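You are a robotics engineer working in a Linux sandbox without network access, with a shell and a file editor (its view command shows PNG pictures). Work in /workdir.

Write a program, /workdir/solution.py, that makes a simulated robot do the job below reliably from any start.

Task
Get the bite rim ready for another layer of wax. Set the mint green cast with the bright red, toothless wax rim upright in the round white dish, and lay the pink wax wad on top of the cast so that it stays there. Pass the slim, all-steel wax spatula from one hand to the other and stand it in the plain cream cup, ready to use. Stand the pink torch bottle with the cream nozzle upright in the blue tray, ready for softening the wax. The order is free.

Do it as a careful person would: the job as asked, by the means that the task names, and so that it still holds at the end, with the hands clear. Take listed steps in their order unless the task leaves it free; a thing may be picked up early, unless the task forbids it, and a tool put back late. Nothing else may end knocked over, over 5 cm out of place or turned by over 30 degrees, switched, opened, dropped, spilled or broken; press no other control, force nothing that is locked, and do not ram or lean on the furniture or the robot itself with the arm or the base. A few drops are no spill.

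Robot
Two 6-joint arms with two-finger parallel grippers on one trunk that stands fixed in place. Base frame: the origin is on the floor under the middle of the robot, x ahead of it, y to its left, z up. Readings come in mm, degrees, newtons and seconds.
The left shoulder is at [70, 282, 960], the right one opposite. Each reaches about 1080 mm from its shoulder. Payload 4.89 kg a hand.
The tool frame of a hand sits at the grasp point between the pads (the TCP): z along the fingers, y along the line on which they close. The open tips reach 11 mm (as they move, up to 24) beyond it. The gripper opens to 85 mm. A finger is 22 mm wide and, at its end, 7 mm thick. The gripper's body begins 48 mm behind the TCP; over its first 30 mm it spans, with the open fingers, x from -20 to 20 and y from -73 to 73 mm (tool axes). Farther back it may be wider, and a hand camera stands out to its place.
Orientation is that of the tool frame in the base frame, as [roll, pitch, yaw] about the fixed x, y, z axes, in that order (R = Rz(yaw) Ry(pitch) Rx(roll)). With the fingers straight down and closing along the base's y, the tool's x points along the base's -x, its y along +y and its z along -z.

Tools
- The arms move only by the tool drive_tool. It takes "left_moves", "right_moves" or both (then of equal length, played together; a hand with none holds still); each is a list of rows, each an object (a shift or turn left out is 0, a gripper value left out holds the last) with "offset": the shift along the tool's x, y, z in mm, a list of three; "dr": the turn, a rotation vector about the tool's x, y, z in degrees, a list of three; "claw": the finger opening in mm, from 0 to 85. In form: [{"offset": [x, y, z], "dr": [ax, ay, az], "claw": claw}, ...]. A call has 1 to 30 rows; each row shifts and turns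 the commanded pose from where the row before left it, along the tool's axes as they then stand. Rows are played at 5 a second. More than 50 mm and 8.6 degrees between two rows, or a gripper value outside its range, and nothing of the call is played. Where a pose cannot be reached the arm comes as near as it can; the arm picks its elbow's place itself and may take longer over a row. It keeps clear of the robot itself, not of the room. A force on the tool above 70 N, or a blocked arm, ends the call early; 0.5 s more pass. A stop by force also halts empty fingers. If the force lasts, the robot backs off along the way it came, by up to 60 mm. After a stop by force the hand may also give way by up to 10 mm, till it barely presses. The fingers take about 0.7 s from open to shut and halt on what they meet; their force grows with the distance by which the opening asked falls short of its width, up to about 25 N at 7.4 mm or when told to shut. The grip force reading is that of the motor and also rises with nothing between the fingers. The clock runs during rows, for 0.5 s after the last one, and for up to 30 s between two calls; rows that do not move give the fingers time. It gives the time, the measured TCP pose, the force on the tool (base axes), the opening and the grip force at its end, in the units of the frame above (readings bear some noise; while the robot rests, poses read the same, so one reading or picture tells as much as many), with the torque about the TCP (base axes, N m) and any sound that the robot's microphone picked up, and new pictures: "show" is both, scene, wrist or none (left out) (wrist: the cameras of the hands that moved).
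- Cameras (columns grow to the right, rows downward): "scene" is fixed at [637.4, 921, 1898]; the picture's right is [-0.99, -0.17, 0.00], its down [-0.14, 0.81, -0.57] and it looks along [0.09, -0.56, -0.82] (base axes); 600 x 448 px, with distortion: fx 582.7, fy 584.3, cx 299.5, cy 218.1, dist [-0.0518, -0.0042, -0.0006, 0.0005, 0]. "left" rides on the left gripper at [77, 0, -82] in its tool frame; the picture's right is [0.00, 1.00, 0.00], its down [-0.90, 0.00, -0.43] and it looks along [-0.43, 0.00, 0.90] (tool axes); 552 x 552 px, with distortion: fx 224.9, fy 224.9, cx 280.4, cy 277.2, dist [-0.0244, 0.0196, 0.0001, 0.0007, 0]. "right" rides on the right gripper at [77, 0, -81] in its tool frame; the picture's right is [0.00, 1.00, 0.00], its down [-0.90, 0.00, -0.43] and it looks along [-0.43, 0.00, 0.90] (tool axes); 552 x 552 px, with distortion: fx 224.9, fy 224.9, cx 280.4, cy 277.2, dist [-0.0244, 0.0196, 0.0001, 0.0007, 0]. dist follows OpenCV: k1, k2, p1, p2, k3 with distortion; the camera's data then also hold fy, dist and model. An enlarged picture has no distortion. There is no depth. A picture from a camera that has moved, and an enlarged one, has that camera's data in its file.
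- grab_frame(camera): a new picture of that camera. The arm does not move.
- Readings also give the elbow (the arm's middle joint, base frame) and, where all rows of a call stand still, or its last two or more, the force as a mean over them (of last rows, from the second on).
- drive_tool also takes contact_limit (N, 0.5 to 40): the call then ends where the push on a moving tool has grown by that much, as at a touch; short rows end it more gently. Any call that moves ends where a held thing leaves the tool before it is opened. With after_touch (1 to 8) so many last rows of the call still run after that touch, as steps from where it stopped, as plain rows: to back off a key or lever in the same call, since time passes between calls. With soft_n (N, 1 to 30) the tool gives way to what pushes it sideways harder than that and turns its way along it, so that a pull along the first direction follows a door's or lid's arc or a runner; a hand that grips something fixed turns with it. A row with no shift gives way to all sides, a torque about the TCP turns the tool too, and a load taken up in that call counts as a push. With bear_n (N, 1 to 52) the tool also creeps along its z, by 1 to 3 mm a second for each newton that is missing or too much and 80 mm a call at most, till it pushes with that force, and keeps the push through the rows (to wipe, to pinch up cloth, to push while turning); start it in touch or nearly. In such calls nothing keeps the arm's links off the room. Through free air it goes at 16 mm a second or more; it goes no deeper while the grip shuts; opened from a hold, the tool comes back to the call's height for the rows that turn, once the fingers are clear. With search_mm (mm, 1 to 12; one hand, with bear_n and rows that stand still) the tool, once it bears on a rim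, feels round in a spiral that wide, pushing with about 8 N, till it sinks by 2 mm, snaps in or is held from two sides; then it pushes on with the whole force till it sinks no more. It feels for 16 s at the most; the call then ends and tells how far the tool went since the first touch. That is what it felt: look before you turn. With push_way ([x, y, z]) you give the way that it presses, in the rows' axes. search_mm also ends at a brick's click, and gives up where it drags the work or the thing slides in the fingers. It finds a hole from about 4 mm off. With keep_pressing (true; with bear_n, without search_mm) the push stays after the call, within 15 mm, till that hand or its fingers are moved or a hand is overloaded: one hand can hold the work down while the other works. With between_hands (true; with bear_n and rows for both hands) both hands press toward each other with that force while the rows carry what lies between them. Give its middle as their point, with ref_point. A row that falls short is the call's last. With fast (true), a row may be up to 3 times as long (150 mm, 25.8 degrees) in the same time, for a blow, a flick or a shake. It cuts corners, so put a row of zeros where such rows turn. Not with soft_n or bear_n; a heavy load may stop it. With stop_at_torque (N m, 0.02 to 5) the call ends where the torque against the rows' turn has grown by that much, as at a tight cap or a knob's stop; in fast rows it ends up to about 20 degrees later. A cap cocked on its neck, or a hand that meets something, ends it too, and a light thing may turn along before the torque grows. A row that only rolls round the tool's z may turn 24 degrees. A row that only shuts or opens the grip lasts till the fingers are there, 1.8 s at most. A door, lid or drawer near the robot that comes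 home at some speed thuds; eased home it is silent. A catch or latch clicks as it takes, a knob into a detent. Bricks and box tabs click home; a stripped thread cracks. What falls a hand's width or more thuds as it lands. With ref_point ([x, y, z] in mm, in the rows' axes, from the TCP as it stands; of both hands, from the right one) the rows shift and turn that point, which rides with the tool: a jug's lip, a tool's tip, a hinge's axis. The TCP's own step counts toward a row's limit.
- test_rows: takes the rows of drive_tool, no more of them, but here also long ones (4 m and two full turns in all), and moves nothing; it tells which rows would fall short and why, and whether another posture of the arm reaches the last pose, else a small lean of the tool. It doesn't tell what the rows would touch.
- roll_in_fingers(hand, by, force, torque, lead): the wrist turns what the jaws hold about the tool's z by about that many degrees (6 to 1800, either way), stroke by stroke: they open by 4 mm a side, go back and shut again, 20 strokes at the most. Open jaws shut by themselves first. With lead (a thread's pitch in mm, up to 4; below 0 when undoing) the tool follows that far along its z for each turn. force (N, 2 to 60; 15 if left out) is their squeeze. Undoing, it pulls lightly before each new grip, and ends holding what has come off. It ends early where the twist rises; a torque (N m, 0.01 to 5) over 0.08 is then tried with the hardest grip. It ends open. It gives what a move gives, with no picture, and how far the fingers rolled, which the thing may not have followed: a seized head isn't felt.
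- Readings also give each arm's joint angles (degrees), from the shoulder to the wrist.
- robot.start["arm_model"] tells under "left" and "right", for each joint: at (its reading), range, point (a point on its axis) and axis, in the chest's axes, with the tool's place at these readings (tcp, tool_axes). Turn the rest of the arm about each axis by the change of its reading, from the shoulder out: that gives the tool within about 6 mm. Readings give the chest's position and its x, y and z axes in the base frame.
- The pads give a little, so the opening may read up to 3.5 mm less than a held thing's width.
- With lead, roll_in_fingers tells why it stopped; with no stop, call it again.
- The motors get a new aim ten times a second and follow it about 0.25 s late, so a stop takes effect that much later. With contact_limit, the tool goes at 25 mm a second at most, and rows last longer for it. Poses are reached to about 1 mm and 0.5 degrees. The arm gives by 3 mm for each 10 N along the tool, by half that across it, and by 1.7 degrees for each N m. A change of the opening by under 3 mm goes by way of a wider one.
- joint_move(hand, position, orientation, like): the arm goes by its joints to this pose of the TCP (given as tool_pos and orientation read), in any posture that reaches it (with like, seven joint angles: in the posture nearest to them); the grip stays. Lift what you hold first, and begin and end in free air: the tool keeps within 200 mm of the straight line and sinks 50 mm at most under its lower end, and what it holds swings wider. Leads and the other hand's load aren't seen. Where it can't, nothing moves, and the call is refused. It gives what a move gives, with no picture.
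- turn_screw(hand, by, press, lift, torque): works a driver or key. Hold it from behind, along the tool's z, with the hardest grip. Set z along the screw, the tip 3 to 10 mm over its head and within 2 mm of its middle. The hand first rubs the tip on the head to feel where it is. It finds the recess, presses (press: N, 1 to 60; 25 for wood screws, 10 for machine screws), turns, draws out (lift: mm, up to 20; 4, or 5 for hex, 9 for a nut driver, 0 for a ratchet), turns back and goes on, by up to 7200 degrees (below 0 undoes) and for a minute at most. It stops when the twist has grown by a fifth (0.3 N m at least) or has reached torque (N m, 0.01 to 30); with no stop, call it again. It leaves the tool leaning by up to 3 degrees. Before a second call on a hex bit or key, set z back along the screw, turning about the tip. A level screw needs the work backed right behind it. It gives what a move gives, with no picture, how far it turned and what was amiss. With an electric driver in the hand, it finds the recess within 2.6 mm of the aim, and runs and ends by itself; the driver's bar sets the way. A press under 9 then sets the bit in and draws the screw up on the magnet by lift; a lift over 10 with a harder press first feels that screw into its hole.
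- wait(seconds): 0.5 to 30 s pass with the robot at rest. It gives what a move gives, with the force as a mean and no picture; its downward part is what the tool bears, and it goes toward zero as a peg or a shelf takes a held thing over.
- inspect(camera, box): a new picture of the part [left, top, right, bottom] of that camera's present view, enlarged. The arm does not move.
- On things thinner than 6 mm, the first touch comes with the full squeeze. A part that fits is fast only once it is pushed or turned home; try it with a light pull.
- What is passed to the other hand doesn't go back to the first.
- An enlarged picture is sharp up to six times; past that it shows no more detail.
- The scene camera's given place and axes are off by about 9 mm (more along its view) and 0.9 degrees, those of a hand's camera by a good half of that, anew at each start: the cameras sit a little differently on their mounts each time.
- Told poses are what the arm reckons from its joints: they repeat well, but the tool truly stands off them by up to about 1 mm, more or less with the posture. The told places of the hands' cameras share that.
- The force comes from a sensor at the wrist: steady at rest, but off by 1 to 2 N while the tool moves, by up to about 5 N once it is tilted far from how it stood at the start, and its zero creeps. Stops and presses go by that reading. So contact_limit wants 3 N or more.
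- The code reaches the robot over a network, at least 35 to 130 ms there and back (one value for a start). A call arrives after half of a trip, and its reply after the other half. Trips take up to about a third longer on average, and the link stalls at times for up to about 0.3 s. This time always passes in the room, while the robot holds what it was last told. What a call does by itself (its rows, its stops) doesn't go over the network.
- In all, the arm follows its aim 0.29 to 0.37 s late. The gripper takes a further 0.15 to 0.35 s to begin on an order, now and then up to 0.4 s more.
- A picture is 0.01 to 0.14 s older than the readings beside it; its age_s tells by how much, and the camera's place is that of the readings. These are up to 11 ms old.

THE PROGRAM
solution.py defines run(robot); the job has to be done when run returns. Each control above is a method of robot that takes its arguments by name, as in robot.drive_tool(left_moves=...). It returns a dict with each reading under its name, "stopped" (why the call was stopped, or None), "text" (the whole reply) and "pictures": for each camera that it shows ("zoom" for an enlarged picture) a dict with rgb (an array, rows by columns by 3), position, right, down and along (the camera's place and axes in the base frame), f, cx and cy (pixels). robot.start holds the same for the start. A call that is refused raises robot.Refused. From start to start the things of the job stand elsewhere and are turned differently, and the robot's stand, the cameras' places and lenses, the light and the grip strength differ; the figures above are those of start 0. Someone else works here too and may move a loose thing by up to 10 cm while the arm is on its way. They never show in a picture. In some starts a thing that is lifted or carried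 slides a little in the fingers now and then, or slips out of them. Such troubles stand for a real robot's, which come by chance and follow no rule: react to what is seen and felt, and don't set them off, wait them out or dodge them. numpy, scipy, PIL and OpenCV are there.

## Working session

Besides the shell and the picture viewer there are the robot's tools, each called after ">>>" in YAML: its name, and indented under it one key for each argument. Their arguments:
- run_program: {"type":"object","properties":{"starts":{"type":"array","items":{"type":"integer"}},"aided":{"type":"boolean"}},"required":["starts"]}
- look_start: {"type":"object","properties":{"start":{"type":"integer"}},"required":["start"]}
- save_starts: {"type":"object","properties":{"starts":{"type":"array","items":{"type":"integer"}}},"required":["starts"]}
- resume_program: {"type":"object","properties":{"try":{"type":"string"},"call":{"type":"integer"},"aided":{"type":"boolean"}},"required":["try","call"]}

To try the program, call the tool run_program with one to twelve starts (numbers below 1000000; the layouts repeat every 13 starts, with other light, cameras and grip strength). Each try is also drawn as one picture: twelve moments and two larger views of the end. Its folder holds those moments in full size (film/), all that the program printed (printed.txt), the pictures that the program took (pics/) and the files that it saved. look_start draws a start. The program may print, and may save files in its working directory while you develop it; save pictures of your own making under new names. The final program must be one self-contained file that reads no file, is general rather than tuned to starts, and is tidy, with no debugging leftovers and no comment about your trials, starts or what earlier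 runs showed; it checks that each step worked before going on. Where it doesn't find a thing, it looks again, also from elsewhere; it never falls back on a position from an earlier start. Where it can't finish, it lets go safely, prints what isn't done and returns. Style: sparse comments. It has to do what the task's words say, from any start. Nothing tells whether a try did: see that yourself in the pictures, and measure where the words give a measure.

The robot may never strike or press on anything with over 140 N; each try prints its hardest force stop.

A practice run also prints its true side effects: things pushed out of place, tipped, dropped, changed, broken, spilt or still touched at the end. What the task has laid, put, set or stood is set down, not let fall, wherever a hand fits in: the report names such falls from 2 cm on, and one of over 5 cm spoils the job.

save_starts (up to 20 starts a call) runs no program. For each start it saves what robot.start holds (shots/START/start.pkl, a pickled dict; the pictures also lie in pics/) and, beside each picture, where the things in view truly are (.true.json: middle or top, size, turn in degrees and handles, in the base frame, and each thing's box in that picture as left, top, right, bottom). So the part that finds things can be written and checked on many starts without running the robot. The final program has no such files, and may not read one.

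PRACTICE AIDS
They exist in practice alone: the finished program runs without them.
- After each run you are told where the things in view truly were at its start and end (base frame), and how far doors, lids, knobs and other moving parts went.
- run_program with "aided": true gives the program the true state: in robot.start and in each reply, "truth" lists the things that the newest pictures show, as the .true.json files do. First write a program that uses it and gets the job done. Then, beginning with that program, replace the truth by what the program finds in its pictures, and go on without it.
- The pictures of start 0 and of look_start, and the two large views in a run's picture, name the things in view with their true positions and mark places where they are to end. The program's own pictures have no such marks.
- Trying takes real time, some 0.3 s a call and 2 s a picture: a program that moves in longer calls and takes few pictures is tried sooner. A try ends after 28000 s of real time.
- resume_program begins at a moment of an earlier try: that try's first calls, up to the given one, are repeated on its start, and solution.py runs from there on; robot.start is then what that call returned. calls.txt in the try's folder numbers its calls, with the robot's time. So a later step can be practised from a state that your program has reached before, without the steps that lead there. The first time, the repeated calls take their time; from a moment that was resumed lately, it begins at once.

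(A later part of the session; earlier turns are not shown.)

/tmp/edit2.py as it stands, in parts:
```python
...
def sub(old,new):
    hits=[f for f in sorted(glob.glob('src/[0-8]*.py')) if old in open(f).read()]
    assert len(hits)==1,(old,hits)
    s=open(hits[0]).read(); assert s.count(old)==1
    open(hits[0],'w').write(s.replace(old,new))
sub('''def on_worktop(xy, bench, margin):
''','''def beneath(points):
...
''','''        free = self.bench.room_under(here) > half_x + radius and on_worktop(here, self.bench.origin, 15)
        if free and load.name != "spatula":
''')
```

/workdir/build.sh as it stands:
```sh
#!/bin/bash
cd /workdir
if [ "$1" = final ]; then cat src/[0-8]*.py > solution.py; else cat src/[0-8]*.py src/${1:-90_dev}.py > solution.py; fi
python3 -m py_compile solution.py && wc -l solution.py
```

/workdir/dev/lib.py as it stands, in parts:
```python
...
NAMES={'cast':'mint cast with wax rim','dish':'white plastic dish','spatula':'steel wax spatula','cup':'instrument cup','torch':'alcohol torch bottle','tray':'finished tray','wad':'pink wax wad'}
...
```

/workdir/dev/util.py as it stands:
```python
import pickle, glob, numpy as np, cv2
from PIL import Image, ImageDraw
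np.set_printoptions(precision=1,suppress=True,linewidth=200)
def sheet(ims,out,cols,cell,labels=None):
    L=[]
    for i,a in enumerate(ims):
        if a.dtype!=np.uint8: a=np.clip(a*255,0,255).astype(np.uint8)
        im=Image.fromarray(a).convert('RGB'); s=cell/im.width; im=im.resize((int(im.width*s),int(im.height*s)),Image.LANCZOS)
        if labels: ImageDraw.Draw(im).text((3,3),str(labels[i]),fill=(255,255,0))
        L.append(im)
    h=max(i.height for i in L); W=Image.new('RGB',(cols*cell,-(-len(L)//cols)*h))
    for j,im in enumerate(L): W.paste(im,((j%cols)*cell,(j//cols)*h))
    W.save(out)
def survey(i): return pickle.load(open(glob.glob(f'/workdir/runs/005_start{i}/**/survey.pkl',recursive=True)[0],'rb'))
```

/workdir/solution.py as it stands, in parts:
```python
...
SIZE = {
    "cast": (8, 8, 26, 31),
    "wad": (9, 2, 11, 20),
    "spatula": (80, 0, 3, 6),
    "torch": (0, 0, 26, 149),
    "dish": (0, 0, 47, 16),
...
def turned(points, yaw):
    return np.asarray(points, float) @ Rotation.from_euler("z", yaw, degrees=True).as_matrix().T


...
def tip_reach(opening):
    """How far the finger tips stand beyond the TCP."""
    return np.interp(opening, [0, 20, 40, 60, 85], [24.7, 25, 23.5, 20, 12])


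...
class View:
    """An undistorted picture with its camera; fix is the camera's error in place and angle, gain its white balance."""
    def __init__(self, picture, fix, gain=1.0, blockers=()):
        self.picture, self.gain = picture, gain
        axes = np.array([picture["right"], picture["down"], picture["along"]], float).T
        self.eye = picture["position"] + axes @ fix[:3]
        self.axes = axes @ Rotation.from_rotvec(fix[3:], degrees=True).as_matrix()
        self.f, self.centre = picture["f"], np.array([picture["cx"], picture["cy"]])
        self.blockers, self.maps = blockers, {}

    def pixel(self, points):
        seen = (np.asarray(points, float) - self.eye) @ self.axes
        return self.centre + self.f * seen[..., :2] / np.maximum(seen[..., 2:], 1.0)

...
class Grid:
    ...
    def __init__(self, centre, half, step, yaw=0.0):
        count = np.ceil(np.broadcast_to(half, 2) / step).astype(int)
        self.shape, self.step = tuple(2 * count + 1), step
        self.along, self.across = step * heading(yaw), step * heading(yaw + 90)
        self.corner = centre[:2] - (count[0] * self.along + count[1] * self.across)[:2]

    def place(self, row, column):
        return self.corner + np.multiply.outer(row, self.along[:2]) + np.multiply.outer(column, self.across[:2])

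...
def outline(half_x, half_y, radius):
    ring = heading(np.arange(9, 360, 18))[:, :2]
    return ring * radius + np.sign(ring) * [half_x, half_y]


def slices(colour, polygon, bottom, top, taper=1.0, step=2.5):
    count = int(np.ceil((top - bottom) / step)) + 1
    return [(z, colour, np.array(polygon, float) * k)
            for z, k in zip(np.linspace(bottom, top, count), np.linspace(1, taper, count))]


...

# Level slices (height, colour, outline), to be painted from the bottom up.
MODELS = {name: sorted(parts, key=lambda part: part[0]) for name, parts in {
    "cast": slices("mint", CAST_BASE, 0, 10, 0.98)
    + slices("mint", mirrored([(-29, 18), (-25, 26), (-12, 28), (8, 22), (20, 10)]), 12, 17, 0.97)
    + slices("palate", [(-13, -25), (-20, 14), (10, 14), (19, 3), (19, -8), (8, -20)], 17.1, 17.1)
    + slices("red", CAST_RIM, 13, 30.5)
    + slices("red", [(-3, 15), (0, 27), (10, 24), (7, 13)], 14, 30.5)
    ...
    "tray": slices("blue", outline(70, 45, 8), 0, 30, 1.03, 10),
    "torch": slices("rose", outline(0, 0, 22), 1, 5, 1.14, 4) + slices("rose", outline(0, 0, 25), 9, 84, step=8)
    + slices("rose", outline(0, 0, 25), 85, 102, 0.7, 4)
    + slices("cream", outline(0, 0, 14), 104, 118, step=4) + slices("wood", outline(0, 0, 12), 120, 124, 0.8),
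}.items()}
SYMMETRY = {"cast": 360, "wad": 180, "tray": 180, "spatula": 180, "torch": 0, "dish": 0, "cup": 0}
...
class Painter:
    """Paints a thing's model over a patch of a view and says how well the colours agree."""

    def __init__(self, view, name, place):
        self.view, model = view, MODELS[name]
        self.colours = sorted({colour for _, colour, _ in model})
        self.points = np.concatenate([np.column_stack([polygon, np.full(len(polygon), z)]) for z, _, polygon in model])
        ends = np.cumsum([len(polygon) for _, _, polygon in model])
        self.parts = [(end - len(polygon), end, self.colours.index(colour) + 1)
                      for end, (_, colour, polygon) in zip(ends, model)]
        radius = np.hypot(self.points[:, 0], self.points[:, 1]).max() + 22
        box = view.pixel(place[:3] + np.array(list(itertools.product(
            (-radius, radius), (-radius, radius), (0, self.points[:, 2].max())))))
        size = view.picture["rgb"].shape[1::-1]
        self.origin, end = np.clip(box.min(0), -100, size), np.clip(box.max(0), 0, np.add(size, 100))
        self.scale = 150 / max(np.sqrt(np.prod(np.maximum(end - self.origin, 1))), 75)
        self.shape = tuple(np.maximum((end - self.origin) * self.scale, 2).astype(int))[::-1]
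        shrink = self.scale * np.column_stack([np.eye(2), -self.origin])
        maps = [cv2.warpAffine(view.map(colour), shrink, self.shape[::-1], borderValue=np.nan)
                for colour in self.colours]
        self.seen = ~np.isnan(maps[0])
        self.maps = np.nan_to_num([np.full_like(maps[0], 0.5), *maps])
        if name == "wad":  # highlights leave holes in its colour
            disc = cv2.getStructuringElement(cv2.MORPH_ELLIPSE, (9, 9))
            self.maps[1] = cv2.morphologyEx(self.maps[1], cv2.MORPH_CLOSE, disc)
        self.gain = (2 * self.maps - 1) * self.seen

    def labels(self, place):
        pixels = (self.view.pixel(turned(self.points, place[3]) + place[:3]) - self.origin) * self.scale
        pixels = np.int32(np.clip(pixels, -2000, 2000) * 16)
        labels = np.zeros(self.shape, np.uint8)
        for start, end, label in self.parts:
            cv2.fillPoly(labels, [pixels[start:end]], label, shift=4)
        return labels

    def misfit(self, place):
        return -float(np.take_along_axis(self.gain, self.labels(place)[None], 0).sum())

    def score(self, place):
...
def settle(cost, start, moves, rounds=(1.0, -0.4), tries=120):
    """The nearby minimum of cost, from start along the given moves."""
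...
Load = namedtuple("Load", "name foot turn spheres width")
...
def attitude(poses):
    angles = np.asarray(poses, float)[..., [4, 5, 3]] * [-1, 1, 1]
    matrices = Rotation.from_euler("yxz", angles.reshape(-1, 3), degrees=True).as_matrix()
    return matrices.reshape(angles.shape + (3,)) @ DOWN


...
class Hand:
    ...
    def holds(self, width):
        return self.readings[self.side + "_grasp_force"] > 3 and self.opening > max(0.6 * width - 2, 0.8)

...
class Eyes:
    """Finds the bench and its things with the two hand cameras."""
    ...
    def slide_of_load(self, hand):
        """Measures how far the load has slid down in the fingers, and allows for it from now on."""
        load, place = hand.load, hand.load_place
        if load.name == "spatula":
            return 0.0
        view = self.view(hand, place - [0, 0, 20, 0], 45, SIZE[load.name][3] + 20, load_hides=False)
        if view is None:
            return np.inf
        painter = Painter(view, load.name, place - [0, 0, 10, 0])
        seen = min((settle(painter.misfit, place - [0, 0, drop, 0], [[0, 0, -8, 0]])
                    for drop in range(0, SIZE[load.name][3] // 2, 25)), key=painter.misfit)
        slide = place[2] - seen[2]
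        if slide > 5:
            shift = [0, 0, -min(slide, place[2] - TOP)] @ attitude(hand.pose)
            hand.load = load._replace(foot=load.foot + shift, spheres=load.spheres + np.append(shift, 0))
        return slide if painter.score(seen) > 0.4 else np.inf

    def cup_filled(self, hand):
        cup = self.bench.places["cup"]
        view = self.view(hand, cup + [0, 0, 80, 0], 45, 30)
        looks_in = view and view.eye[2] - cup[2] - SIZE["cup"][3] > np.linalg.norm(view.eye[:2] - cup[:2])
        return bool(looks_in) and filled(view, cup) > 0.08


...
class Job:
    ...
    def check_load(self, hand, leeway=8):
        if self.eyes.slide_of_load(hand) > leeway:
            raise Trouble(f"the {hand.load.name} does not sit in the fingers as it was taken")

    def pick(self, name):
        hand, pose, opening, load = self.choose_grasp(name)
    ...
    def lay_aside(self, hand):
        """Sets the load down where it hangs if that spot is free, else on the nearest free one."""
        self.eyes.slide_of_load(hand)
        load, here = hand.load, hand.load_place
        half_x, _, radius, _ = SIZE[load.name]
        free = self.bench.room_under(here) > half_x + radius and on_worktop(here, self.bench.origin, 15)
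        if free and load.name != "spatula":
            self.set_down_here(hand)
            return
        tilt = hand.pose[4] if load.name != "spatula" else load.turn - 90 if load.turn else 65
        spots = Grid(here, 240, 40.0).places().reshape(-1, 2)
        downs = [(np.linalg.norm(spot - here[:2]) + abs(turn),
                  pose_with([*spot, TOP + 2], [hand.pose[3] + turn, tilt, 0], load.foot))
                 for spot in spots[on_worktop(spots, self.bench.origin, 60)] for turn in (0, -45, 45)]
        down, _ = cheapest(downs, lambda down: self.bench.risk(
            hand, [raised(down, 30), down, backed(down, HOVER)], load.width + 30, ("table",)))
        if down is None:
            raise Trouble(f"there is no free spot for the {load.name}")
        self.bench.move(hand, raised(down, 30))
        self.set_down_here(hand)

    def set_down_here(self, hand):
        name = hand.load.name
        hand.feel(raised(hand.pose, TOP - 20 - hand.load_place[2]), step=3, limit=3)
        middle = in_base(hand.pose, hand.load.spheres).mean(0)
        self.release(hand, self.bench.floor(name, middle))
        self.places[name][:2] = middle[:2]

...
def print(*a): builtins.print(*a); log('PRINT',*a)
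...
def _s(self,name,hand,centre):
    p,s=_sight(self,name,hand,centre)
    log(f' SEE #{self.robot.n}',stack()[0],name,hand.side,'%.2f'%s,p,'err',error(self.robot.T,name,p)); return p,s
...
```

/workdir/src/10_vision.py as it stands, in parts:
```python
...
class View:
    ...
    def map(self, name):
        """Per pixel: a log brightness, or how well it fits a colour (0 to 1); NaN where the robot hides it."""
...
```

View /tmp/tip.png

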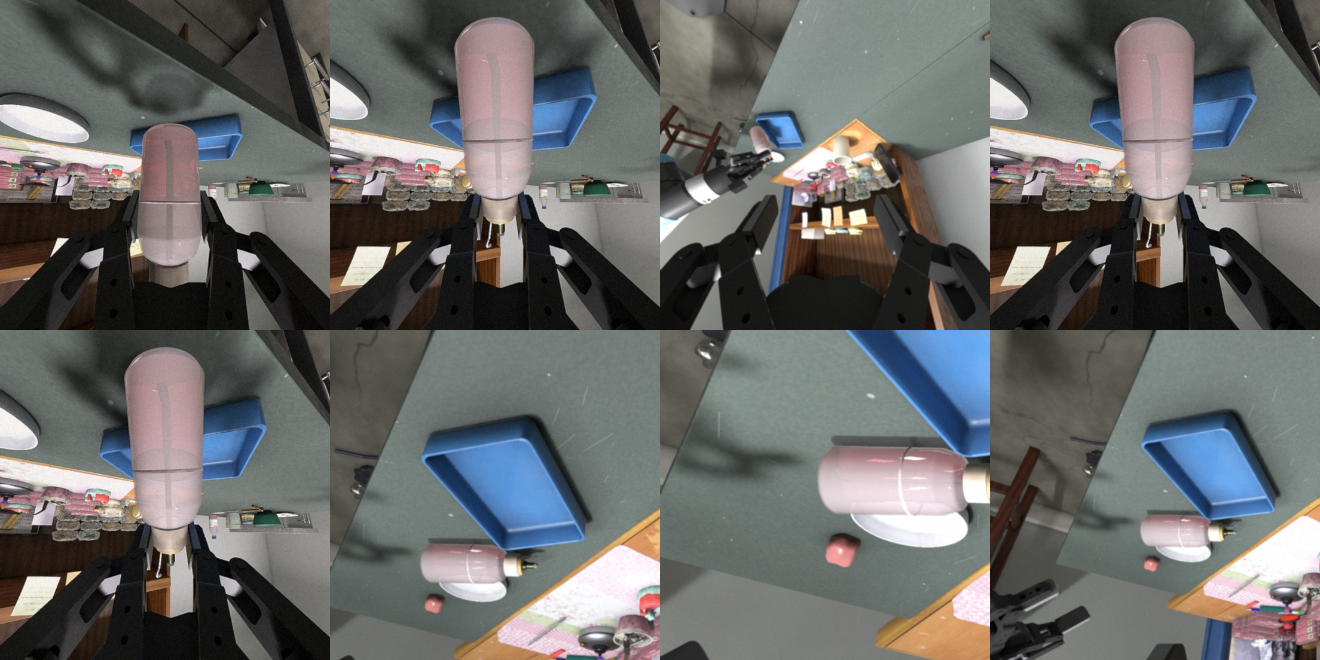

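```bash
cd /workdir && cat > /tmp/edit4.py <<'EOF'
exec(open('/tmp/edit2.py').read().split("sub('''def on_worktop")[0])
sub('''    def __init__(self, view, name, place):
        self.view, model = view, MODELS[name]
''','''    def __init__(self, view, name, place, margin=22):
        self.view, model = view, MODELS[name]
''')
sub('''self.points[:, 1]).max() + 22
''','''self.points[:, 1]).max() + margin
''')
sub('''    def labels(self, place):
        pixels = (self.view.pixel(turned(self.points, place[3]) + place[:3]) - self.origin) * self.scale
''','''    def labels(self, place, swing=0.0):
        turn = Rotation.from_euler("yz", [swing, place[3]], degrees=True).as_matrix()
        pixels = (self.view.pixel(self.points @ turn.T + place[:3]) - self.origin) * self.scale
''')
sub('''    def misfit(self, place):
        return -float(np.take_along_axis(self.gain, self.labels(place)[None], 0).sum())
''','''    def misfit(self, place, swing=0.0):
        return -float(np.take_along_axis(self.gain, self.labels(place, swing)[None], 0).sum())
''')
sub('''    def cup_filled(self, hand):
''','''    def swing_of_load(self, hand):
        """Measures how far the load has swung about the line between the pads, and allows for it from now on."""
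        load, pose, axes = hand.load, hand.pose, attitude(hand.pose)
        pads = np.array([0, 0, tip_reach(hand.opening) - 16])

        def moved(points, slide, swing):
            return pads + Rotation.from_euler("y", swing, degrees=True).apply(points - slide * axes[2] - pads)

        def misfit(x):
            return painter.misfit(np.r_[pose[:3] + axes @ moved(load.foot, *x), pose[3]], x[1])

        view = self.view(hand, hand.load_place, 90, SIZE[load.name][3], load_hides=False)
        if view is None:
            return 0.0
        painter = Painter(view, load.name, hand.load_place, margin=65)
        slide, swing = min((settle(misfit, np.array([0, start]), [[6, 0], [0, 6]]) for start in (0, -25, 25)), key=misfit)
        if abs(swing) < 9:
            return 0.0
        spheres = np.column_stack([moved(load.spheres[:, :3], slide, swing), load.spheres[:, 3]])
        hand.load = load._replace(foot=moved(load.foot, slide, swing), spheres=spheres)
        return swing

    def cup_filled(self, hand):
''')
sub('''        self.eyes.slide_of_load(hand)
        load, here = hand.load, hand.load_place
''','''        self.eyes.slide_of_load(hand)
        swing = self.eyes.swing_of_load(hand) if hand.load.name == "torch" else 0
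        load, here = hand.load, hand.load_place
''')
sub('''        if free and load.name != "spatula":
            self.set_down_here(hand)
            return
        tilt = hand.pose[4] if load.name != "spatula" else load.turn - 90 if load.turn else 65
''','''        if load.name == "spatula":
            tilt = load.turn - 90 if load.turn else 65
        elif swing or not free:
            tilt = min(hand.pose[4] + swing, 69)
        else:
            self.set_down_here(hand)
            return
''')
sub('''"""Sets the load down where it hangs if that spot is free, else on the nearest free one."""''',
    '''"""Sets the load down where it hangs if it is plumb and that spot is free, else on the nearest free spot."""''')
EOF
python3 /tmp/edit4.py && ./build.sh final && awk 'length>120{print FNR": "length}' solution.py; cat > dev/t30.py <<'EOF'
from lib import *
import types,time
out=[]
for run in sorted(glob.glob('/workdir/runs/02[2-9]*')+glob.glob('/workdir/runs/01[5678]*')):
    if not os.path.exists(run+'/log.pkl'): continue
    log=pickle.load(open(run+'/log.pkl','rb'))
    for e in log:
        if e['tag'].endswith('lay_aside/slide_of_load:torch') or (e['tag'].endswith('slide_of_load:torch') and 'pick' in e['tag'] and len(out)<0):
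            p=dict(e['picture']); p['rgb']=cv2.imdecode(p['rgb'],1)
            v=View(p,e['fix'],e['gain'],e['blockers'])
            load=Load(*e['load']); pose=e['pose']
            hand=types.SimpleNamespace(load=load,pose=pose,opening=e['opening'],load_place=np.r_[pose[:3]+attitude(pose)@load.foot,pose[3]+load.turn])
            eyes=Eyes(None,None); eyes.view=lambda *a,**k:v
            import sol_lib
            res=[]; _s=sol_lib.settle
            def s(c,*a,**k):
                x=_s(c,*a,**k); res.append((c(x),x)); return x
            sol_lib.settle=s; t=time.process_time(); sw=eyes.swing_of_load(hand); t=time.process_time()-t; sol_lib.settle=_s
            print(run[-11:],'open %.0f'%e['opening'],'true tilt',e['truth'][NAMES['torch']].get('tilt'),'->',round(sw,1),min(res,key=lambda r:r[0])[1].round(1),'%.2fs'%t)
EOF
cd dev && python3 t30.py
```

```text
1363 solution.py
958: 122
015_start33 open 50 true tilt 0 -> -15.4 [  0.  -15.4] 0.09s
015_start34 open 50 true tilt 1 -> -15.6 [ -0.1 -15.6] 0.08s
015_start35 open 50 true tilt 0 -> -15.3 [  0.3 -15.3] 0.08s
015_start36 open 50 true tilt 0 -> -22.6 [  2.  -22.6] 0.07s
017_start34 open 50 true tilt 0 -> -17.9 [ -0.2 -17.9] 0.08s
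017_start35 open 50 true tilt 0 -> -14.8 [  0.3 -14.8] 0.08s
018_start41 open 50 true tilt 0 -> 0.0 [ 0.3 -6.1] 0.08s
018_start41 open 50 true tilt 0 -> 0.0 [ 0.9 -7.3] 0.08s
018_start44 open 50 true tilt 1 -> -10.9 [  2.9 -10.9] 0.07s
018_start48 open 50 true tilt 0 -> 0.0 [ 0.8 -7.6] 0.08s
022_start63 open 29 true tilt 1 -> 0.0 [ 0.3 -1.3] 0.07s
022_start66 open 29 true tilt 0 -> -11.7 [ -2.3 -11.7] 0.07s
022_start69 open 29 true tilt 0 -> 0.0 [-1.5 -1.1] 0.08s
022_start72 open 30 true tilt 27 -> 26.1 [ 2.3 26.1] 0.09s
```

```bash
cd /workdir/dev && cat > t31.py <<'EOF'
from lib import *
ims=[]
for run in ('015_start36','017_start34','018_start44','022_start66','022_start72'):
    log=pickle.load(open('/workdir/runs/'+run+'/log.pkl','rb'))
    e=[e for e in log if e['tag'].endswith('lay_aside/slide_of_load:torch')][0]
    p=dict(e['picture']); p['rgb']=cv2.imdecode(p['rgb'],1)
    v=View(p,e['fix'],e['gain'],e['blockers']); load=Load(*e['load']); pose=e['pose']
    place=np.r_[pose[:3]+attitude(pose)@load.foot,pose[3]+load.turn]
    t=e['truth'][NAMES['torch']]; c=np.array(t['centre'])-[0,0,57]
    print(run,turned(place[:3]-c,-pose[3]).round(1),'pads z',(pose[2]-place[2]).round())
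    P=Painter(v,'torch',place,65); L=P.labels(place)
    a=cv2.resize(p['rgb'][...,::-1].copy(),None,fx=1,fy=1)
    for z,_,poly in MODELS['torch'][::3]:
        cv2.polylines(a,[np.int32(v.pixel(np.c_[poly,np.full(len(poly),z)]+place[:3]))],True,(0,255,255),1)
    m=cv2.cvtColor(np.uint8(np.nan_to_num(v.map('rose'),nan=.5)*255),cv2.COLOR_GRAY2BGR)
    ims.append(np.vstack([cv2.resize(a,(300,300)),cv2.resize(m,(300,300))]))
cv2.imwrite('/tmp/sw.png',np.hstack(ims))
EOF
python3 t31.py
```

```text
015_start36 [1.7 0.2 0.5] pads z 72.0
017_start34 [ 1.1 -0.9 -0.9] pads z 72.0
018_start44 [ 0.4 -1.1  5.2] pads z 85.0
022_start66 [ 1.8 -0.2  2.8] pads z 120.0
022_start72 [26.3  1.9  0. ] pads z 116.0
```

View /tmp/sw.png

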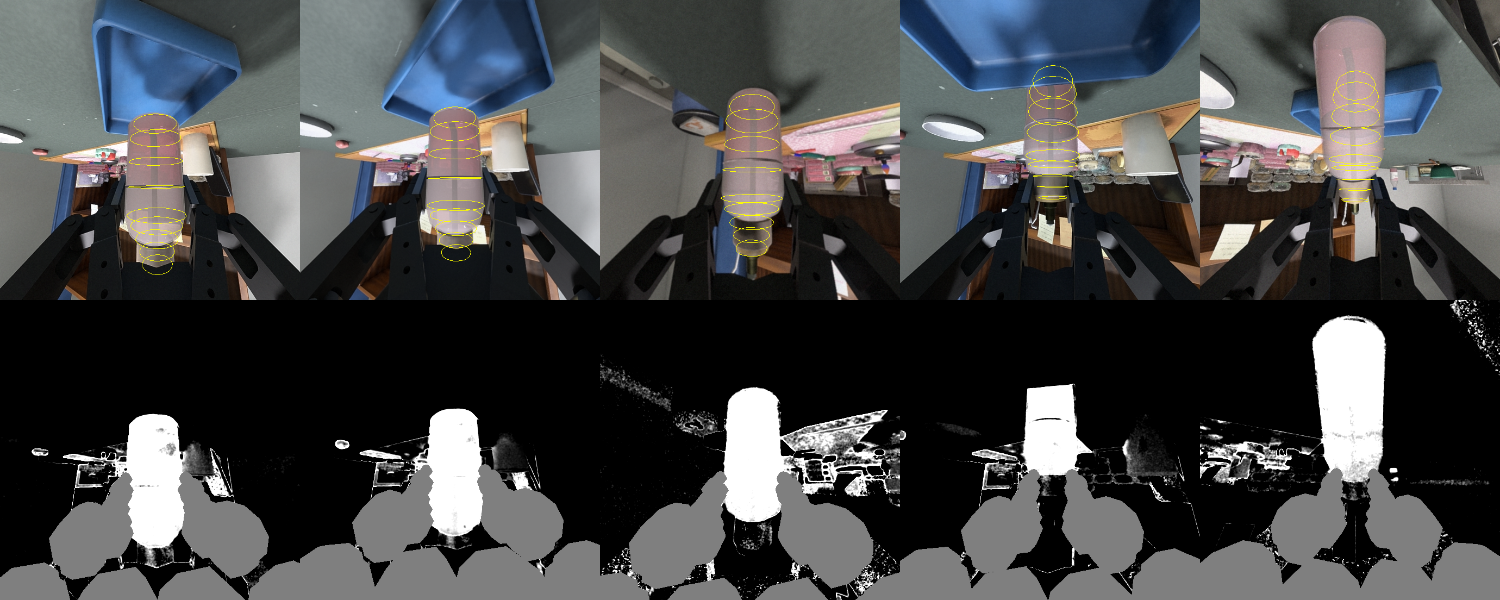

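```bash
cd /workdir && cat > /tmp/edit5.py <<'EOF'
exec(open('/tmp/edit2.py').read().split("sub('''def on_worktop")[0])
sub('''    "torch": slices("rose", outline(0, 0, 22), 1, 5, 1.14, 4) + slices("rose", outline(0, 0, 25), 9, 84, step=8)
    + slices("rose", outline(0, 0, 25), 85, 102, 0.7, 4)
    + slices("cream", outline(0, 0, 14), 104, 118, step=4) + slices("wood", outline(0, 0, 12), 120, 124, 0.8),
''','''    "bottle": BOTTLE,
    "torch": BOTTLE + slices("cream", outline(0, 0, 14), 104, 118, step=4)
    + slices("wood", outline(0, 0, 12), 120, 124, 0.8),
''')
sub('''
# Level slices (height, colour, outline), to be painted from the bottom up.
''','''BOTTLE = (slices("rose", outline(0, 0, 22), 1, 5, 1.14, 4) + slices("rose", outline(0, 0, 25), 9, 84, step=8)
          + slices("rose", outline(0, 0, 25), 85, 102, 0.7, 4))

# Level slices (height, colour, outline), to be painted from the bottom up.
''')
sub('''    def swing_of_load(self, hand):
        """Measures how far the load has swung about''','''    def swing_of_torch(self, hand):
        """Measures how far the torch has swung about''')
sub("self.eyes.swing_of_load(hand)","self.eyes.swing_of_torch(hand)")
sub('''        painter = Painter(view, load.name, hand.load_place, margin=65)
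        slide, swing = min((settle(misfit, np.array([0, start]), [[6, 0], [0, 6]]) for start in (0, -25, 25)), key=misfit)
        if abs(swing) < 9:
''','''        painter = Painter(view, "bottle", hand.load_place, margin=65)
        fits = [settle(misfit, np.array([0, start]), [[6, 0], [0, 6]]) for start in (0, -25, 25)]
        slide, swing = min(fits, key=misfit)
        if abs(swing) < 15:  # the torch rights itself from such a lean
''')
EOF
python3 /tmp/edit5.py && ./build.sh final && awk 'length>120{print FNR": "length}' solution.py; sed -i 's/swing_of_load/swing_of_torch/' dev/t30.py; cd dev && python3 t30.py
```

```text
1366 solution.py
015_start33 open 50 true tilt 0 -> 0.0 [ 3.8 -7.1] 0.11s
015_start34 open 50 true tilt 1 -> 0.0 [  2.1 -12.1] 0.10s
015_start35 open 50 true tilt 0 -> -15.7 [  4.4 -15.7] 0.07s
015_start36 open 50 true tilt 0 -> 28.1 [-3.8 28.1] 0.06s
017_start34 open 50 true tilt 0 -> 0.0 [  3.2 -11.4] 0.06s
017_start35 open 50 true tilt 0 -> 0.0 [  2.2 -10.3] 0.07s
018_start41 open 50 true tilt 0 -> 0.0 [ 5.  -3.9] 0.07s
018_start41 open 50 true tilt 0 -> 0.0 [ 5.8 -4.3] 0.07s
018_start44 open 50 true tilt 1 -> 0.0 [ 6.4 -3.5] 0.07s
018_start48 open 50 true tilt 0 -> 0.0 [ 4.6 -3.8] 0.07s
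022_start63 open 29 true tilt 1 -> 0.0 [ 4.6 -1.7] 0.09s
022_start66 open 29 true tilt 0 -> 0.0 [-17.7  -3.9] 0.07s
022_start69 open 29 true tilt 0 -> 0.0 [ 2.5 -1.8] 0.07s
022_start72 open 30 true tilt 27 -> 17.6 [15.8 17.6] 0.09s
```

```bash
cd /workdir && cat > /tmp/edit6.py <<'EOF'
exec(open('/tmp/edit2.py').read().split("sub('''def on_worktop")[0])
sub('''    "bottle": BOTTLE,
    "torch": BOTTLE + slices("cream", outline(0, 0, 14), 104, 118, step=4)
    + slices("wood", outline(0, 0, 12), 120, 124, 0.8),
''','''    "torch": slices("rose", outline(0, 0, 22), 1, 5, 1.14, 4) + slices("rose", outline(0, 0, 25), 9, 84, step=8)
    + slices("rose", outline(0, 0, 25), 85, 102, 0.7, 4)
    + slices("cream", outline(0, 0, 14), 104, 118, step=4) + slices("wood", outline(0, 0, 12), 120, 124, 0.8),
''')
sub('''BOTTLE = (slices("rose", outline(0, 0, 22), 1, 5, 1.14, 4) + slices("rose", outline(0, 0, 25), 9, 84, step=8)
          + slices("rose", outline(0, 0, 25), 85, 102, 0.7, 4))

# Level''','''
# Level''')
sub('''    def swing_of_torch(self, hand):
        """Measures how far the torch has swung about''','''    def swing_of_load(self, hand):
        """Measures how far the load has swung about''')
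sub('''        swing = self.eyes.swing_of_torch(hand) if hand.load.name == "torch" else 0
''','''        by_neck = hand.load.name == "torch" and hand.opening < 40
        swing = self.eyes.swing_of_load(hand) if by_neck else 0
''')
sub('''Painter(view, "bottle", hand.load_place''','''Painter(view, load.name, hand.load_place''')
sub('''        if abs(swing) < 15:  # the torch rights itself from such a lean
''','''        if abs(swing) < 15:  # it rights itself from such a lean
''')
# a load that has slid to the neck is still held
sub('''self.opening > max(0.6 * width - 2, 0.8)''','''self.opening > max(0.5 * width - 1.5, 0.8)''')
EOF
python3 /tmp/edit6.py && ./build.sh final && awk 'length>120{print FNR": "length}' solution.py; diff /tmp/sol_v36.py solution.py | grep -c '^[<>]'; sed -n '/^CAST_RIM/,/^# Level/p' solution.py; grep -n "holds(" solution.py; sed -i 's/swing_of_torch/swing_of_load/' dev/t30.py; (cd dev && python3 t30.py | grep 022); cat >> src/92_slide.py <<'EOF'
_sw=Eyes.swing_of_load
def _w(self,hand):
    s=_sw(self,hand); log(' SWING %.1f'%s,'true',self.robot.T[NAMES['torch']].get('tilt')); return s
Eyes.swing_of_load=_w
_at=Job.attempt
def _a(self,name,look):
    if name!='torch' or self.eyes.robot.t>200: raise SystemError('torch only')
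    return _at(self,name,look)
Job.attempt=_a
_run2=run
def run(robot):
    try: _run2(robot)
    except SystemError: pass
EOF
./build.sh 92_slide
```

```text
1365 solution.py
95
CAST_RIM = [(-12, -31), (0, -29.5), (10, -26.5), (20, -20), (27, -11), (29, -2), (28, 6), (23, 15),
            (14, 6), (17, -3), (15, -10), (9, -17), (0, -20), (-13, -22)]

# Level slices (height, colour, outline), to be painted from the bottom up.
640:    def holds(self, width):
677:            if self.load and not self.holds(self.load.width):
1127:        if not hand.holds(load.width):
1208:        if not taker.holds(giver.load.width):
1251:            if hand.load and not hand.holds(hand.load.width):
022_start63 open 29 true tilt 1 -> 0.0 [ 0.3 -1.3] 0.08s
022_start66 open 29 true tilt 0 -> 0.0 [ -2.3 -11.7] 0.08s
022_start69 open 29 true tilt 0 -> 0.0 [-1.5 -1.1] 0.08s
022_start72 open 30 true tilt 27 -> 26.1 [ 2.3 26.1] 0.08s
1470 solution.py
```

>>> run_program:
  starts: [72,64,65,70,74,75]
  aided: true

```text
start 72: the program ran to its end; ended at 112 s after 90 calls; force stops 0; side effects: none; picture: runs/023_start72/film.png
truly, at the start (base frame, mm): mint cast with wax rim middle [887.0, 22.0, 766.0], turned -106.0 degrees; white plastic dish middle [632.0, -99.0, 758.0], turned -49.0 degrees; steel wax spatula middle [827.0, -226.0, 754.0], turned 94.0 degrees; instrument cup middle [792.0, 187.0, 798.0], turned -140.0 degrees; alcohol torch bottle middle [670.0, -330.0, 807.0], turned -90.0 degrees; finished tray top [588.0, 95.0, 754.0], turned 136.0 degrees; pink wax wad middle [626.0, -227.0, 760.0], turned 14.0 degrees; torch head middle [670.0, -331.0, 828.0], turned -90.0 degrees; white note middle [941.0, -287.0, 1012.0], turned -90.0 degrees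; yellow note middle [942.0, 118.0, 1027.0], turned -90.0 degrees; tooth case lid middle [976.0, -415.0, 811.0], turned to -0.0 degrees (shut 0.0, open 150.0); tooth case lid middle [966.0, -441.0, 795.0], turned to -0.0 degrees (shut 0.0, open 150.0); tooth case middle [976.0, -415.0, 803.0], turned -175.0 degrees; tooth case lid middle [981.0, -392.0, 811.0], turned to -0.0 degrees (shut 0.0, open 150.0); tooth case middle [966.0, -441.0, 787.0], turned -176.0 degrees; tooth case lid middle [972.0, -462.0, 795.0], turned to 0.0 degrees (shut 0.0, open 150.0)
truly, at the end (base frame, mm): mint cast with wax rim middle [887.0, 22.0, 766.0], turned -106.0 degrees; white plastic dish middle [632.0, -99.0, 758.0], turned -49.0 degrees; steel wax spatula middle [827.0, -226.0, 754.0], turned 94.0 degrees; instrument cup middle [792.0, 187.0, 798.0], turned -140.0 degrees; alcohol torch bottle middle [587.0, 94.0, 811.0], turned -85.0 degrees; finished tray top [590.0, 97.0, 754.0], turned 136.0 degrees; pink wax wad middle [626.0, -227.0, 760.0], turned 14.0 degrees; torch head middle [587.0, 93.0, 832.0], turned -85.0 degrees; white note middle [941.0, -287.0, 1012.0], turned -90.0 degrees; blue job tray middle [590.0, 97.0, 765.0], turned 136.0 degrees
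truly, parts that move: tooth case lid turns from 0 (shut) to 150 (open) degrees: -0 at the start, -0 to -0 on the way, -0 at the end; tooth case lid turns from 0 (shut) to 150 (open) degrees: -0 at the start, -0 to -0 on the way, -0 at the end; tooth case lid turns from 0 (shut) to 150 (open) degrees: -0 at the start, -0 to -0 on the way, -0 at the end; tooth case lid turns from 0 (shut) to 150 (open) degrees: 0 at the start, 0 to 0 on the way, 0 at the end; tooth case lid turns from 0 (shut) to 150 (open) degrees: -0 at the start, -0 to -0 on the way, -0 at the end; tooth case lid turns from 0 (shut) to 150 (open) degrees: -0 at the start, -0 to -0 on the way, -0 at the end; tooth case lid turns from 0 (shut) to 150 (open) degrees: -0 at the start, -0 to -0 on the way, -0 at the end
torch: the torch does not sit in the fingers as it was taken

start 64: the program ran to its end; ended at 122 s after 93 calls; force stops 0; side effects: none; picture: runs/023_start64/film.png
truly, at the start (base frame, mm): mint cast with wax rim middle [830.0, 53.0, 766.0], turned 116.0 degrees; white plastic dish middle [705.0, -82.0, 758.0], turned 177.0 degrees; steel wax spatula middle [794.0, -163.0, 754.0], turned -88.0 degrees; instrument cup middle [800.0, 246.0, 798.0], turned -117.0 degrees; alcohol torch bottle middle [670.0, -330.0, 807.0], turned -90.0 degrees; finished tray top [611.0, 81.0, 754.0], turned -33.0 degrees; pink wax wad middle [686.0, -241.0, 760.0], turned 86.0 degrees; torch head middle [670.0, -331.0, 828.0], turned -90.0 degrees; blue job tray middle [611.0, 81.0, 765.0], turned -33.0 degrees; yellow note middle [942.0, 118.0, 1027.0], turned -90.0 degrees; cream note middle [935.0, -78.0, 1012.0], turned -90.0 degrees; red wax strip middle [902.0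, -309.0, 753.0], turned -90.0 degrees; beige note middle [943.0, 3.0, 1012.0], turned -90.0 degrees
truly, at the end (base frame, mm): mint cast with wax rim middle [830.0, 53.0, 766.0], turned 116.0 degrees; white plastic dish middle [705.0, -82.0, 758.0], turned 177.0 degrees; steel wax spatula middle [794.0, -163.0, 754.0], turned -88.0 degrees; instrument cup middle [800.0, 246.0, 798.0], turned -117.0 degrees; alcohol torch bottle middle [629.0, 118.0, 811.0], turned -91.0 degrees; finished tray top [629.0, 120.0, 754.0], turned -29.0 degrees; pink wax wad middle [686.0, -241.0, 760.0], turned 86.0 degrees; torch head middle [629.0, 117.0, 832.0], turned -91.0 degrees; white note middle [941.0, -287.0, 1012.0], turned -90.0 degrees; blue job tray middle [629.0, 120.0, 765.0], turned -29.0 degrees
truly, parts that move: tooth case lid turns from 0 (shut) to 150 (open) degrees: -0 at the start, -0 to -0 on the way, -0 at the end; tooth case lid turns from 0 (shut) to 150 (open) degrees: -0 at the start, -0 to -0 on the way, -0 at the end; tooth case lid turns from 0 (shut) to 150 (open) degrees: -0 at the start, -0 to -0 on the way, -0 at the end; tooth case lid turns from 0 (shut) to 150 (open) degrees: -0 at the start, -0 to -0 on the way, -0 at the end; tooth case lid turns from 0 (shut) to 150 (open) degrees: -0 at the start, -0 to -0 on the way, -0 at the end; tooth case lid turns from 0 (shut) to 150 (open) degrees: -0 at the start, -0 to -0 on the way, -0 at the end; tooth case lid turns from 0 (shut) to 150 (open) degrees: -0 at the start, -0 to -0 on the way, -0 at the end; tooth case lid turns from 0 (shut) to 150 (open) degrees: -0 at the start, -0 to -0 on the way, -0 at the end
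torch: the torch does not sit in the fingers as it was taken

start 65: the program ran to its end; ended at 117 s after 90 calls; force stops 0; side effects: none; picture: runs/023_start65/film.png
truly, at the start (base frame, mm): mint cast with wax rim middle [892.0, 110.0, 766.0], turned 91.0 degrees; white plastic dish middle [738.0, -51.0, 758.0], turned 146.0 degrees; steel wax spatula middle [934.0, -54.0, 754.0], turned -98.0 degrees; instrument cup middle [932.0, 310.0, 798.0], turned -179.0 degrees; alcohol torch bottle middle [770.0, -180.0, 807.0], turned -90.0 degrees; finished tray top [778.0, 438.0, 754.0], turned -95.0 degrees; pink wax wad middle [626.0, -101.0, 760.0], turned -95.0 degrees; torch head middle [770.0, -181.0, 828.0], turned -90.0 degrees; white note middle [1041.0, -138.0, 1012.0], turned -90.0 degrees
truly, at the end (base frame, mm): mint cast with wax rim middle [892.0, 110.0, 766.0], turned 91.0 degrees; white plastic dish middle [738.0, -51.0, 758.0], turned 146.0 degrees; steel wax spatula middle [934.0, -54.0, 754.0], turned -98.0 degrees; instrument cup middle [932.0, 310.0, 798.0], turned -179.0 degrees; alcohol torch bottle middle [767.0, 467.0, 811.0], turned -89.0 degrees; finished tray top [767.0, 463.0, 754.0], turned -93.0 degrees; pink wax wad middle [626.0, -101.0, 760.0], turned -95.0 degrees; torch head middle [767.0, 466.0, 832.0], turned -89.0 degrees; blue job tray middle [767.0, 463.0, 765.0], turned -93.0 degrees
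truly, parts that move: tooth case lid turns from 0 (shut) to 150 (open) degrees: -0 at the start, -0 to -0 on the way, -0 at the end; tooth case lid turns from 0 (shut) to 150 (open) degrees: -0 at the start, -0 to -0 on the way, -0 at the end; tooth case lid turns from 0 (shut) to 150 (open) degrees: -0 at the start, -0 to -0 on the way, -0 at the end; tooth case lid turns from 0 (shut) to 150 (open) degrees: -0 at the start, -0 to -0 on the way, -0 at the end; tooth case lid turns from 0 (shut) to 150 (open) degrees: -0 at the start, -0 to -0 on the way, -0 at the end; tooth case lid turns from 0 (shut) to 150 (open) degrees: -0 at the start, -0 to -0 on the way, -0 at the end
torch: the torch does not sit in the fingers as it was taken

start 70: the program ran to its end; ended at 120 s after 93 calls; force stops 0; side effects: none; picture: runs/023_start70/film.png
truly, at the start (base frame, mm): mint cast with wax rim middle [891.0, 216.0, 766.0], turned -107.0 degrees; white plastic dish middle [721.0, 145.0, 758.0], turned -74.0 degrees; steel wax spatula middle [882.0, -26.0, 754.0], turned 92.0 degrees; instrument cup middle [918.0, 431.0, 798.0], turned -112.0 degrees; alcohol torch bottle middle [770.0, -130.0, 807.0], turned -90.0 degrees; finished tray top [740.0, 419.0, 754.0], turned -57.0 degrees; pink wax wad middle [600.0, 104.0, 760.0], turned 21.0 degrees; torch head middle [770.0, -131.0, 828.0], turned -90.0 degrees; blue job tray middle [740.0, 419.0, 765.0], turned -57.0 degrees
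truly, at the end (base frame, mm): mint cast with wax rim middle [891.0, 216.0, 766.0], turned -107.0 degrees; white plastic dish middle [721.0, 145.0, 758.0], turned -74.0 degrees; steel wax spatula middle [882.0, -26.0, 754.0], turned 92.0 degrees; instrument cup middle [918.0, 431.0, 798.0], turned -112.0 degrees; alcohol torch bottle middle [730.0, 452.0, 811.0], turned -86.0 degrees; finished tray top [728.0, 451.0, 754.0], turned -59.0 degrees; pink wax wad middle [600.0, 104.0, 760.0], turned 21.0 degrees; torch head middle [730.0, 451.0, 832.0], turned -86.0 degrees; blue job tray middle [728.0, 451.0, 765.0], turned -59.0 degrees
truly, parts that move: tooth case lid turns from 0 (shut) to 150 (open) degrees: -0 at the start, -0 to -0 on the way, -0 at the end; tooth case lid turns from 0 (shut) to 150 (open) degrees: -0 at the start, -0 to -0 on the way, -0 at the end; tooth case lid turns from 0 (shut) to 150 (open) degrees: -0 at the start, -0 to -0 on the way, -0 at the end; tooth case lid turns from 0 (shut) to 150 (open) degrees: -0 at the start, -0 to -0 on the way, -0 at the end; tooth case lid turns from 0 (shut) to 150 (open) degrees: -0 at the start, -0 to -0 on the way, -0 at the end; tooth case lid turns from 0 (shut) to 150 (open) degrees: -0 at the start, -0 to -0 on the way, -0 at the end
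torch: the torch does not sit in the fingers as it was taken

start 74: the program ran to its end; ended at 114 s after 94 calls; force stops 0; side effects: none; picture: runs/023_start74/film.png
truly, at the start (base frame, mm): mint cast with wax rim middle [890.0, 85.0, 766.0], turned -159.0 degrees; white plastic dish middle [620.0, -134.0, 758.0], turned 123.0 degrees; steel wax spatula middle [862.0, -140.0, 754.0], turned -93.0 degrees; instrument cup middle [876.0, 240.0, 798.0], turned -16.0 degrees; alcohol torch bottle middle [720.0, -280.0, 807.0], turned -90.0 degrees; finished tray top [706.0, 186.0, 754.0], turned -46.0 degrees; pink wax wad middle [843.0, -325.0, 760.0], turned 105.0 degrees; torch head middle [720.0, -281.0, 828.0], turned -90.0 degrees; blue job tray middle [706.0, 186.0, 765.0], turned -46.0 degrees; white note middle [991.0, -238.0, 1012.0], turned -90.0 degrees
truly, at the end (base frame, mm): mint cast with wax rim middle [890.0, 85.0, 766.0], turned -159.0 degrees; white plastic dish middle [620.0, -134.0, 758.0], turned 123.0 degrees; steel wax spatula middle [862.0, -140.0, 754.0], turned -93.0 degrees; instrument cup middle [876.0, 240.0, 798.0], turned -16.0 degrees; alcohol torch bottle middle [684.0, 214.0, 811.0], turned -91.0 degrees; finished tray top [683.0, 218.0, 754.0], turned -46.0 degrees; pink wax wad middle [843.0, -325.0, 760.0], turned 105.0 degrees; torch head middle [684.0, 213.0, 832.0], turned -91.0 degrees; blue job tray middle [683.0, 218.0, 765.0], turned -46.0 degrees
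truly, parts that move: tooth case lid turns from 0 (shut) to 150 (open) degrees: -0 at the start, -0 to -0 on the way, -0 at the end; tooth case lid turns from 0 (shut) to 150 (open) degrees: -0 at the start, -0 to -0 on the way, -0 at the end; tooth case lid turns from 0 (shut) to 150 (open) degrees: -0 at the start, -0 to -0 on the way, -0 at the end; tooth case lid turns from 0 (shut) to 150 (open) degrees: -0 at the start, -0 to -0 on the way, -0 at the end; tooth case lid turns from 0 (shut) to 150 (open) degrees: -0 at the start, -0 to -0 on the way, -0 at the end; tooth case lid turns from 0 (shut) to 150 (open) degrees: -0 at the start, -0 to -0 on the way, -0 at the end; tooth case lid turns from 0 (shut) to 150 (open) degrees: -0 at the start, -0 to -0 on the way, -0 at the end; tooth case lid turns from 0 (shut) to 150 (open) degrees: -0 at the start, -0 to -0 on the way, -0 at the end
torch: the torch does not sit in the fingers as it was taken

start 75: the program ran to its end; ended at 119 s after 90 calls; force stops 0; side effects: none; picture: runs/023_start75/film.png
truly, at the start (base frame, mm): mint cast with wax rim middle [943.0, 52.0, 766.0], turned 165.0 degrees; white plastic dish middle [695.0, -12.0, 758.0], turned 57.0 degrees; steel wax spatula middle [959.0, -153.0, 754.0], turned 65.0 degrees; instrument cup middle [967.0, 349.0, 798.0], turned 165.0 degrees; alcohol torch bottle middle [820.0, -230.0, 807.0], turned -90.0 degrees; finished tray top [769.0, 334.0, 754.0], turned 132.0 degrees; pink wax wad middle [816.0, -127.0, 760.0], turned -59.0 degrees; torch head middle [820.0, -231.0, 828.0], turned -90.0 degrees
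truly, at the end (base frame, mm): mint cast with wax rim middle [943.0, 52.0, 766.0], turned 165.0 degrees; white plastic dish middle [695.0, -12.0, 758.0], turned 57.0 degrees; steel wax spatula middle [959.0, -153.0, 754.0], turned 65.0 degrees; instrument cup middle [967.0, 349.0, 798.0], turned 165.0 degrees; alcohol torch bottle middle [749.0, 362.0, 811.0], turned -93.0 degrees; finished tray top [749.0, 364.0, 754.0], turned 131.0 degrees; pink wax wad middle [816.0, -127.0, 760.0], turned -59.0 degrees; torch head middle [749.0, 361.0, 832.0], turned -93.0 degrees; blue job tray middle [749.0, 364.0, 765.0], turned 131.0 degrees
truly, parts that move: tooth case lid turns from 0 (shut) to 150 (open) degrees: -0 at the start, -0 to -0 on the way, -0 at the end; tooth case lid turns from 0 (shut) to 150 (open) degrees: -0 at the start, -0 to -0 on the way, -0 at the end; tooth case lid turns from 0 (shut) to 150 (open) degrees: -0 at the start, -0 to -0 on the way, -0 at the end; tooth case lid turns from 0 (shut) to 150 (open) degrees: -0 at the start, -0 to -0 on the way, -0 at the end; tooth case lid turns from 0 (shut) to 150 (open) degrees: -0 at the start, -0 to -0 on the way, -0 at the end
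torch: the torch does not sit in the fingers as it was taken
```

```bash
cd /workdir && for d in runs/023*; do echo "== $d"; grep -A400 SCENARIO $d/dev.txt | grep -E "SWING|PRINT|RELEASE|truth (alcohol|finished|white)" | cut -c1-100 | awk '/SWING|PRINT|RELEASE|finished|white/{print;next}{l=$0}END{print l}'; done
```

```text
== runs/023_start64
      truth finished tray [611.  81. 754.] -> [629. 120. 754.] -29.0 None
PRINT torch: the torch does not sit in the fingers as it was taken
 SWING 0.0 true 0
 RELEASE torch early 1.0
 RELEASE torch early -0.2
      truth alcohol torch bottle [629. 118. 823.] -> [629. 118. 811.] -91.0 0
== runs/023_start65
      truth finished tray [778. 438. 754.] -> [767. 463. 754.] -93.0 None
PRINT torch: the torch does not sit in the fingers as it was taken
 SWING 0.0 true 0
 RELEASE torch early 3.3
 RELEASE torch early 0.3
      truth alcohol torch bottle [767. 467. 822.] -> [767. 467. 811.] -89.0 0
== runs/023_start70
      truth finished tray [740. 419. 754.] -> [728. 451. 754.] -59.0 None
PRINT torch: the torch does not sit in the fingers as it was taken
 SWING 0.0 true 1
 RELEASE torch early 1.5
 RELEASE torch early 0.2
      truth alcohol torch bottle [728. 451. 823.] -> [729. 451. 811.] -86.0 1
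== runs/023_start72
PRINT torch: the torch does not sit in the fingers as it was taken
 SWING 30.7 true 27
 RELEASE torch early 11.0
 RELEASE torch early 0.4
      truth alcohol torch bottle [586.  95. 824.] -> [587.  95. 811.] -85.0 0
== runs/023_start74
      truth finished tray [706. 186. 754.] -> [684. 217. 754.] -46.0 None
PRINT torch: the torch does not sit in the fingers as it was taken
 SWING 0.0 true 0
 RELEASE torch early 1.4
 RELEASE torch early 0.3
      truth alcohol torch bottle [684. 215. 823.] -> [684. 214. 811.] -91.0 1
== runs/023_start75
      truth finished tray [769. 334. 754.] -> [750. 364. 754.] 131.0 None
PRINT torch: the torch does not sit in the fingers as it was taken
 SWING 0.0 true 0
 RELEASE torch early 3.5
 RELEASE torch early 0.4
      truth alcohol torch bottle [748. 362. 823.] -> [749. 362. 811.] -92.0 0
```

```bash
cd /workdir && ./build.sh final && grep -c "development\|SCENARIO\|pickle\|open(" solution.py
```

```text
1365 solution.py
0
```

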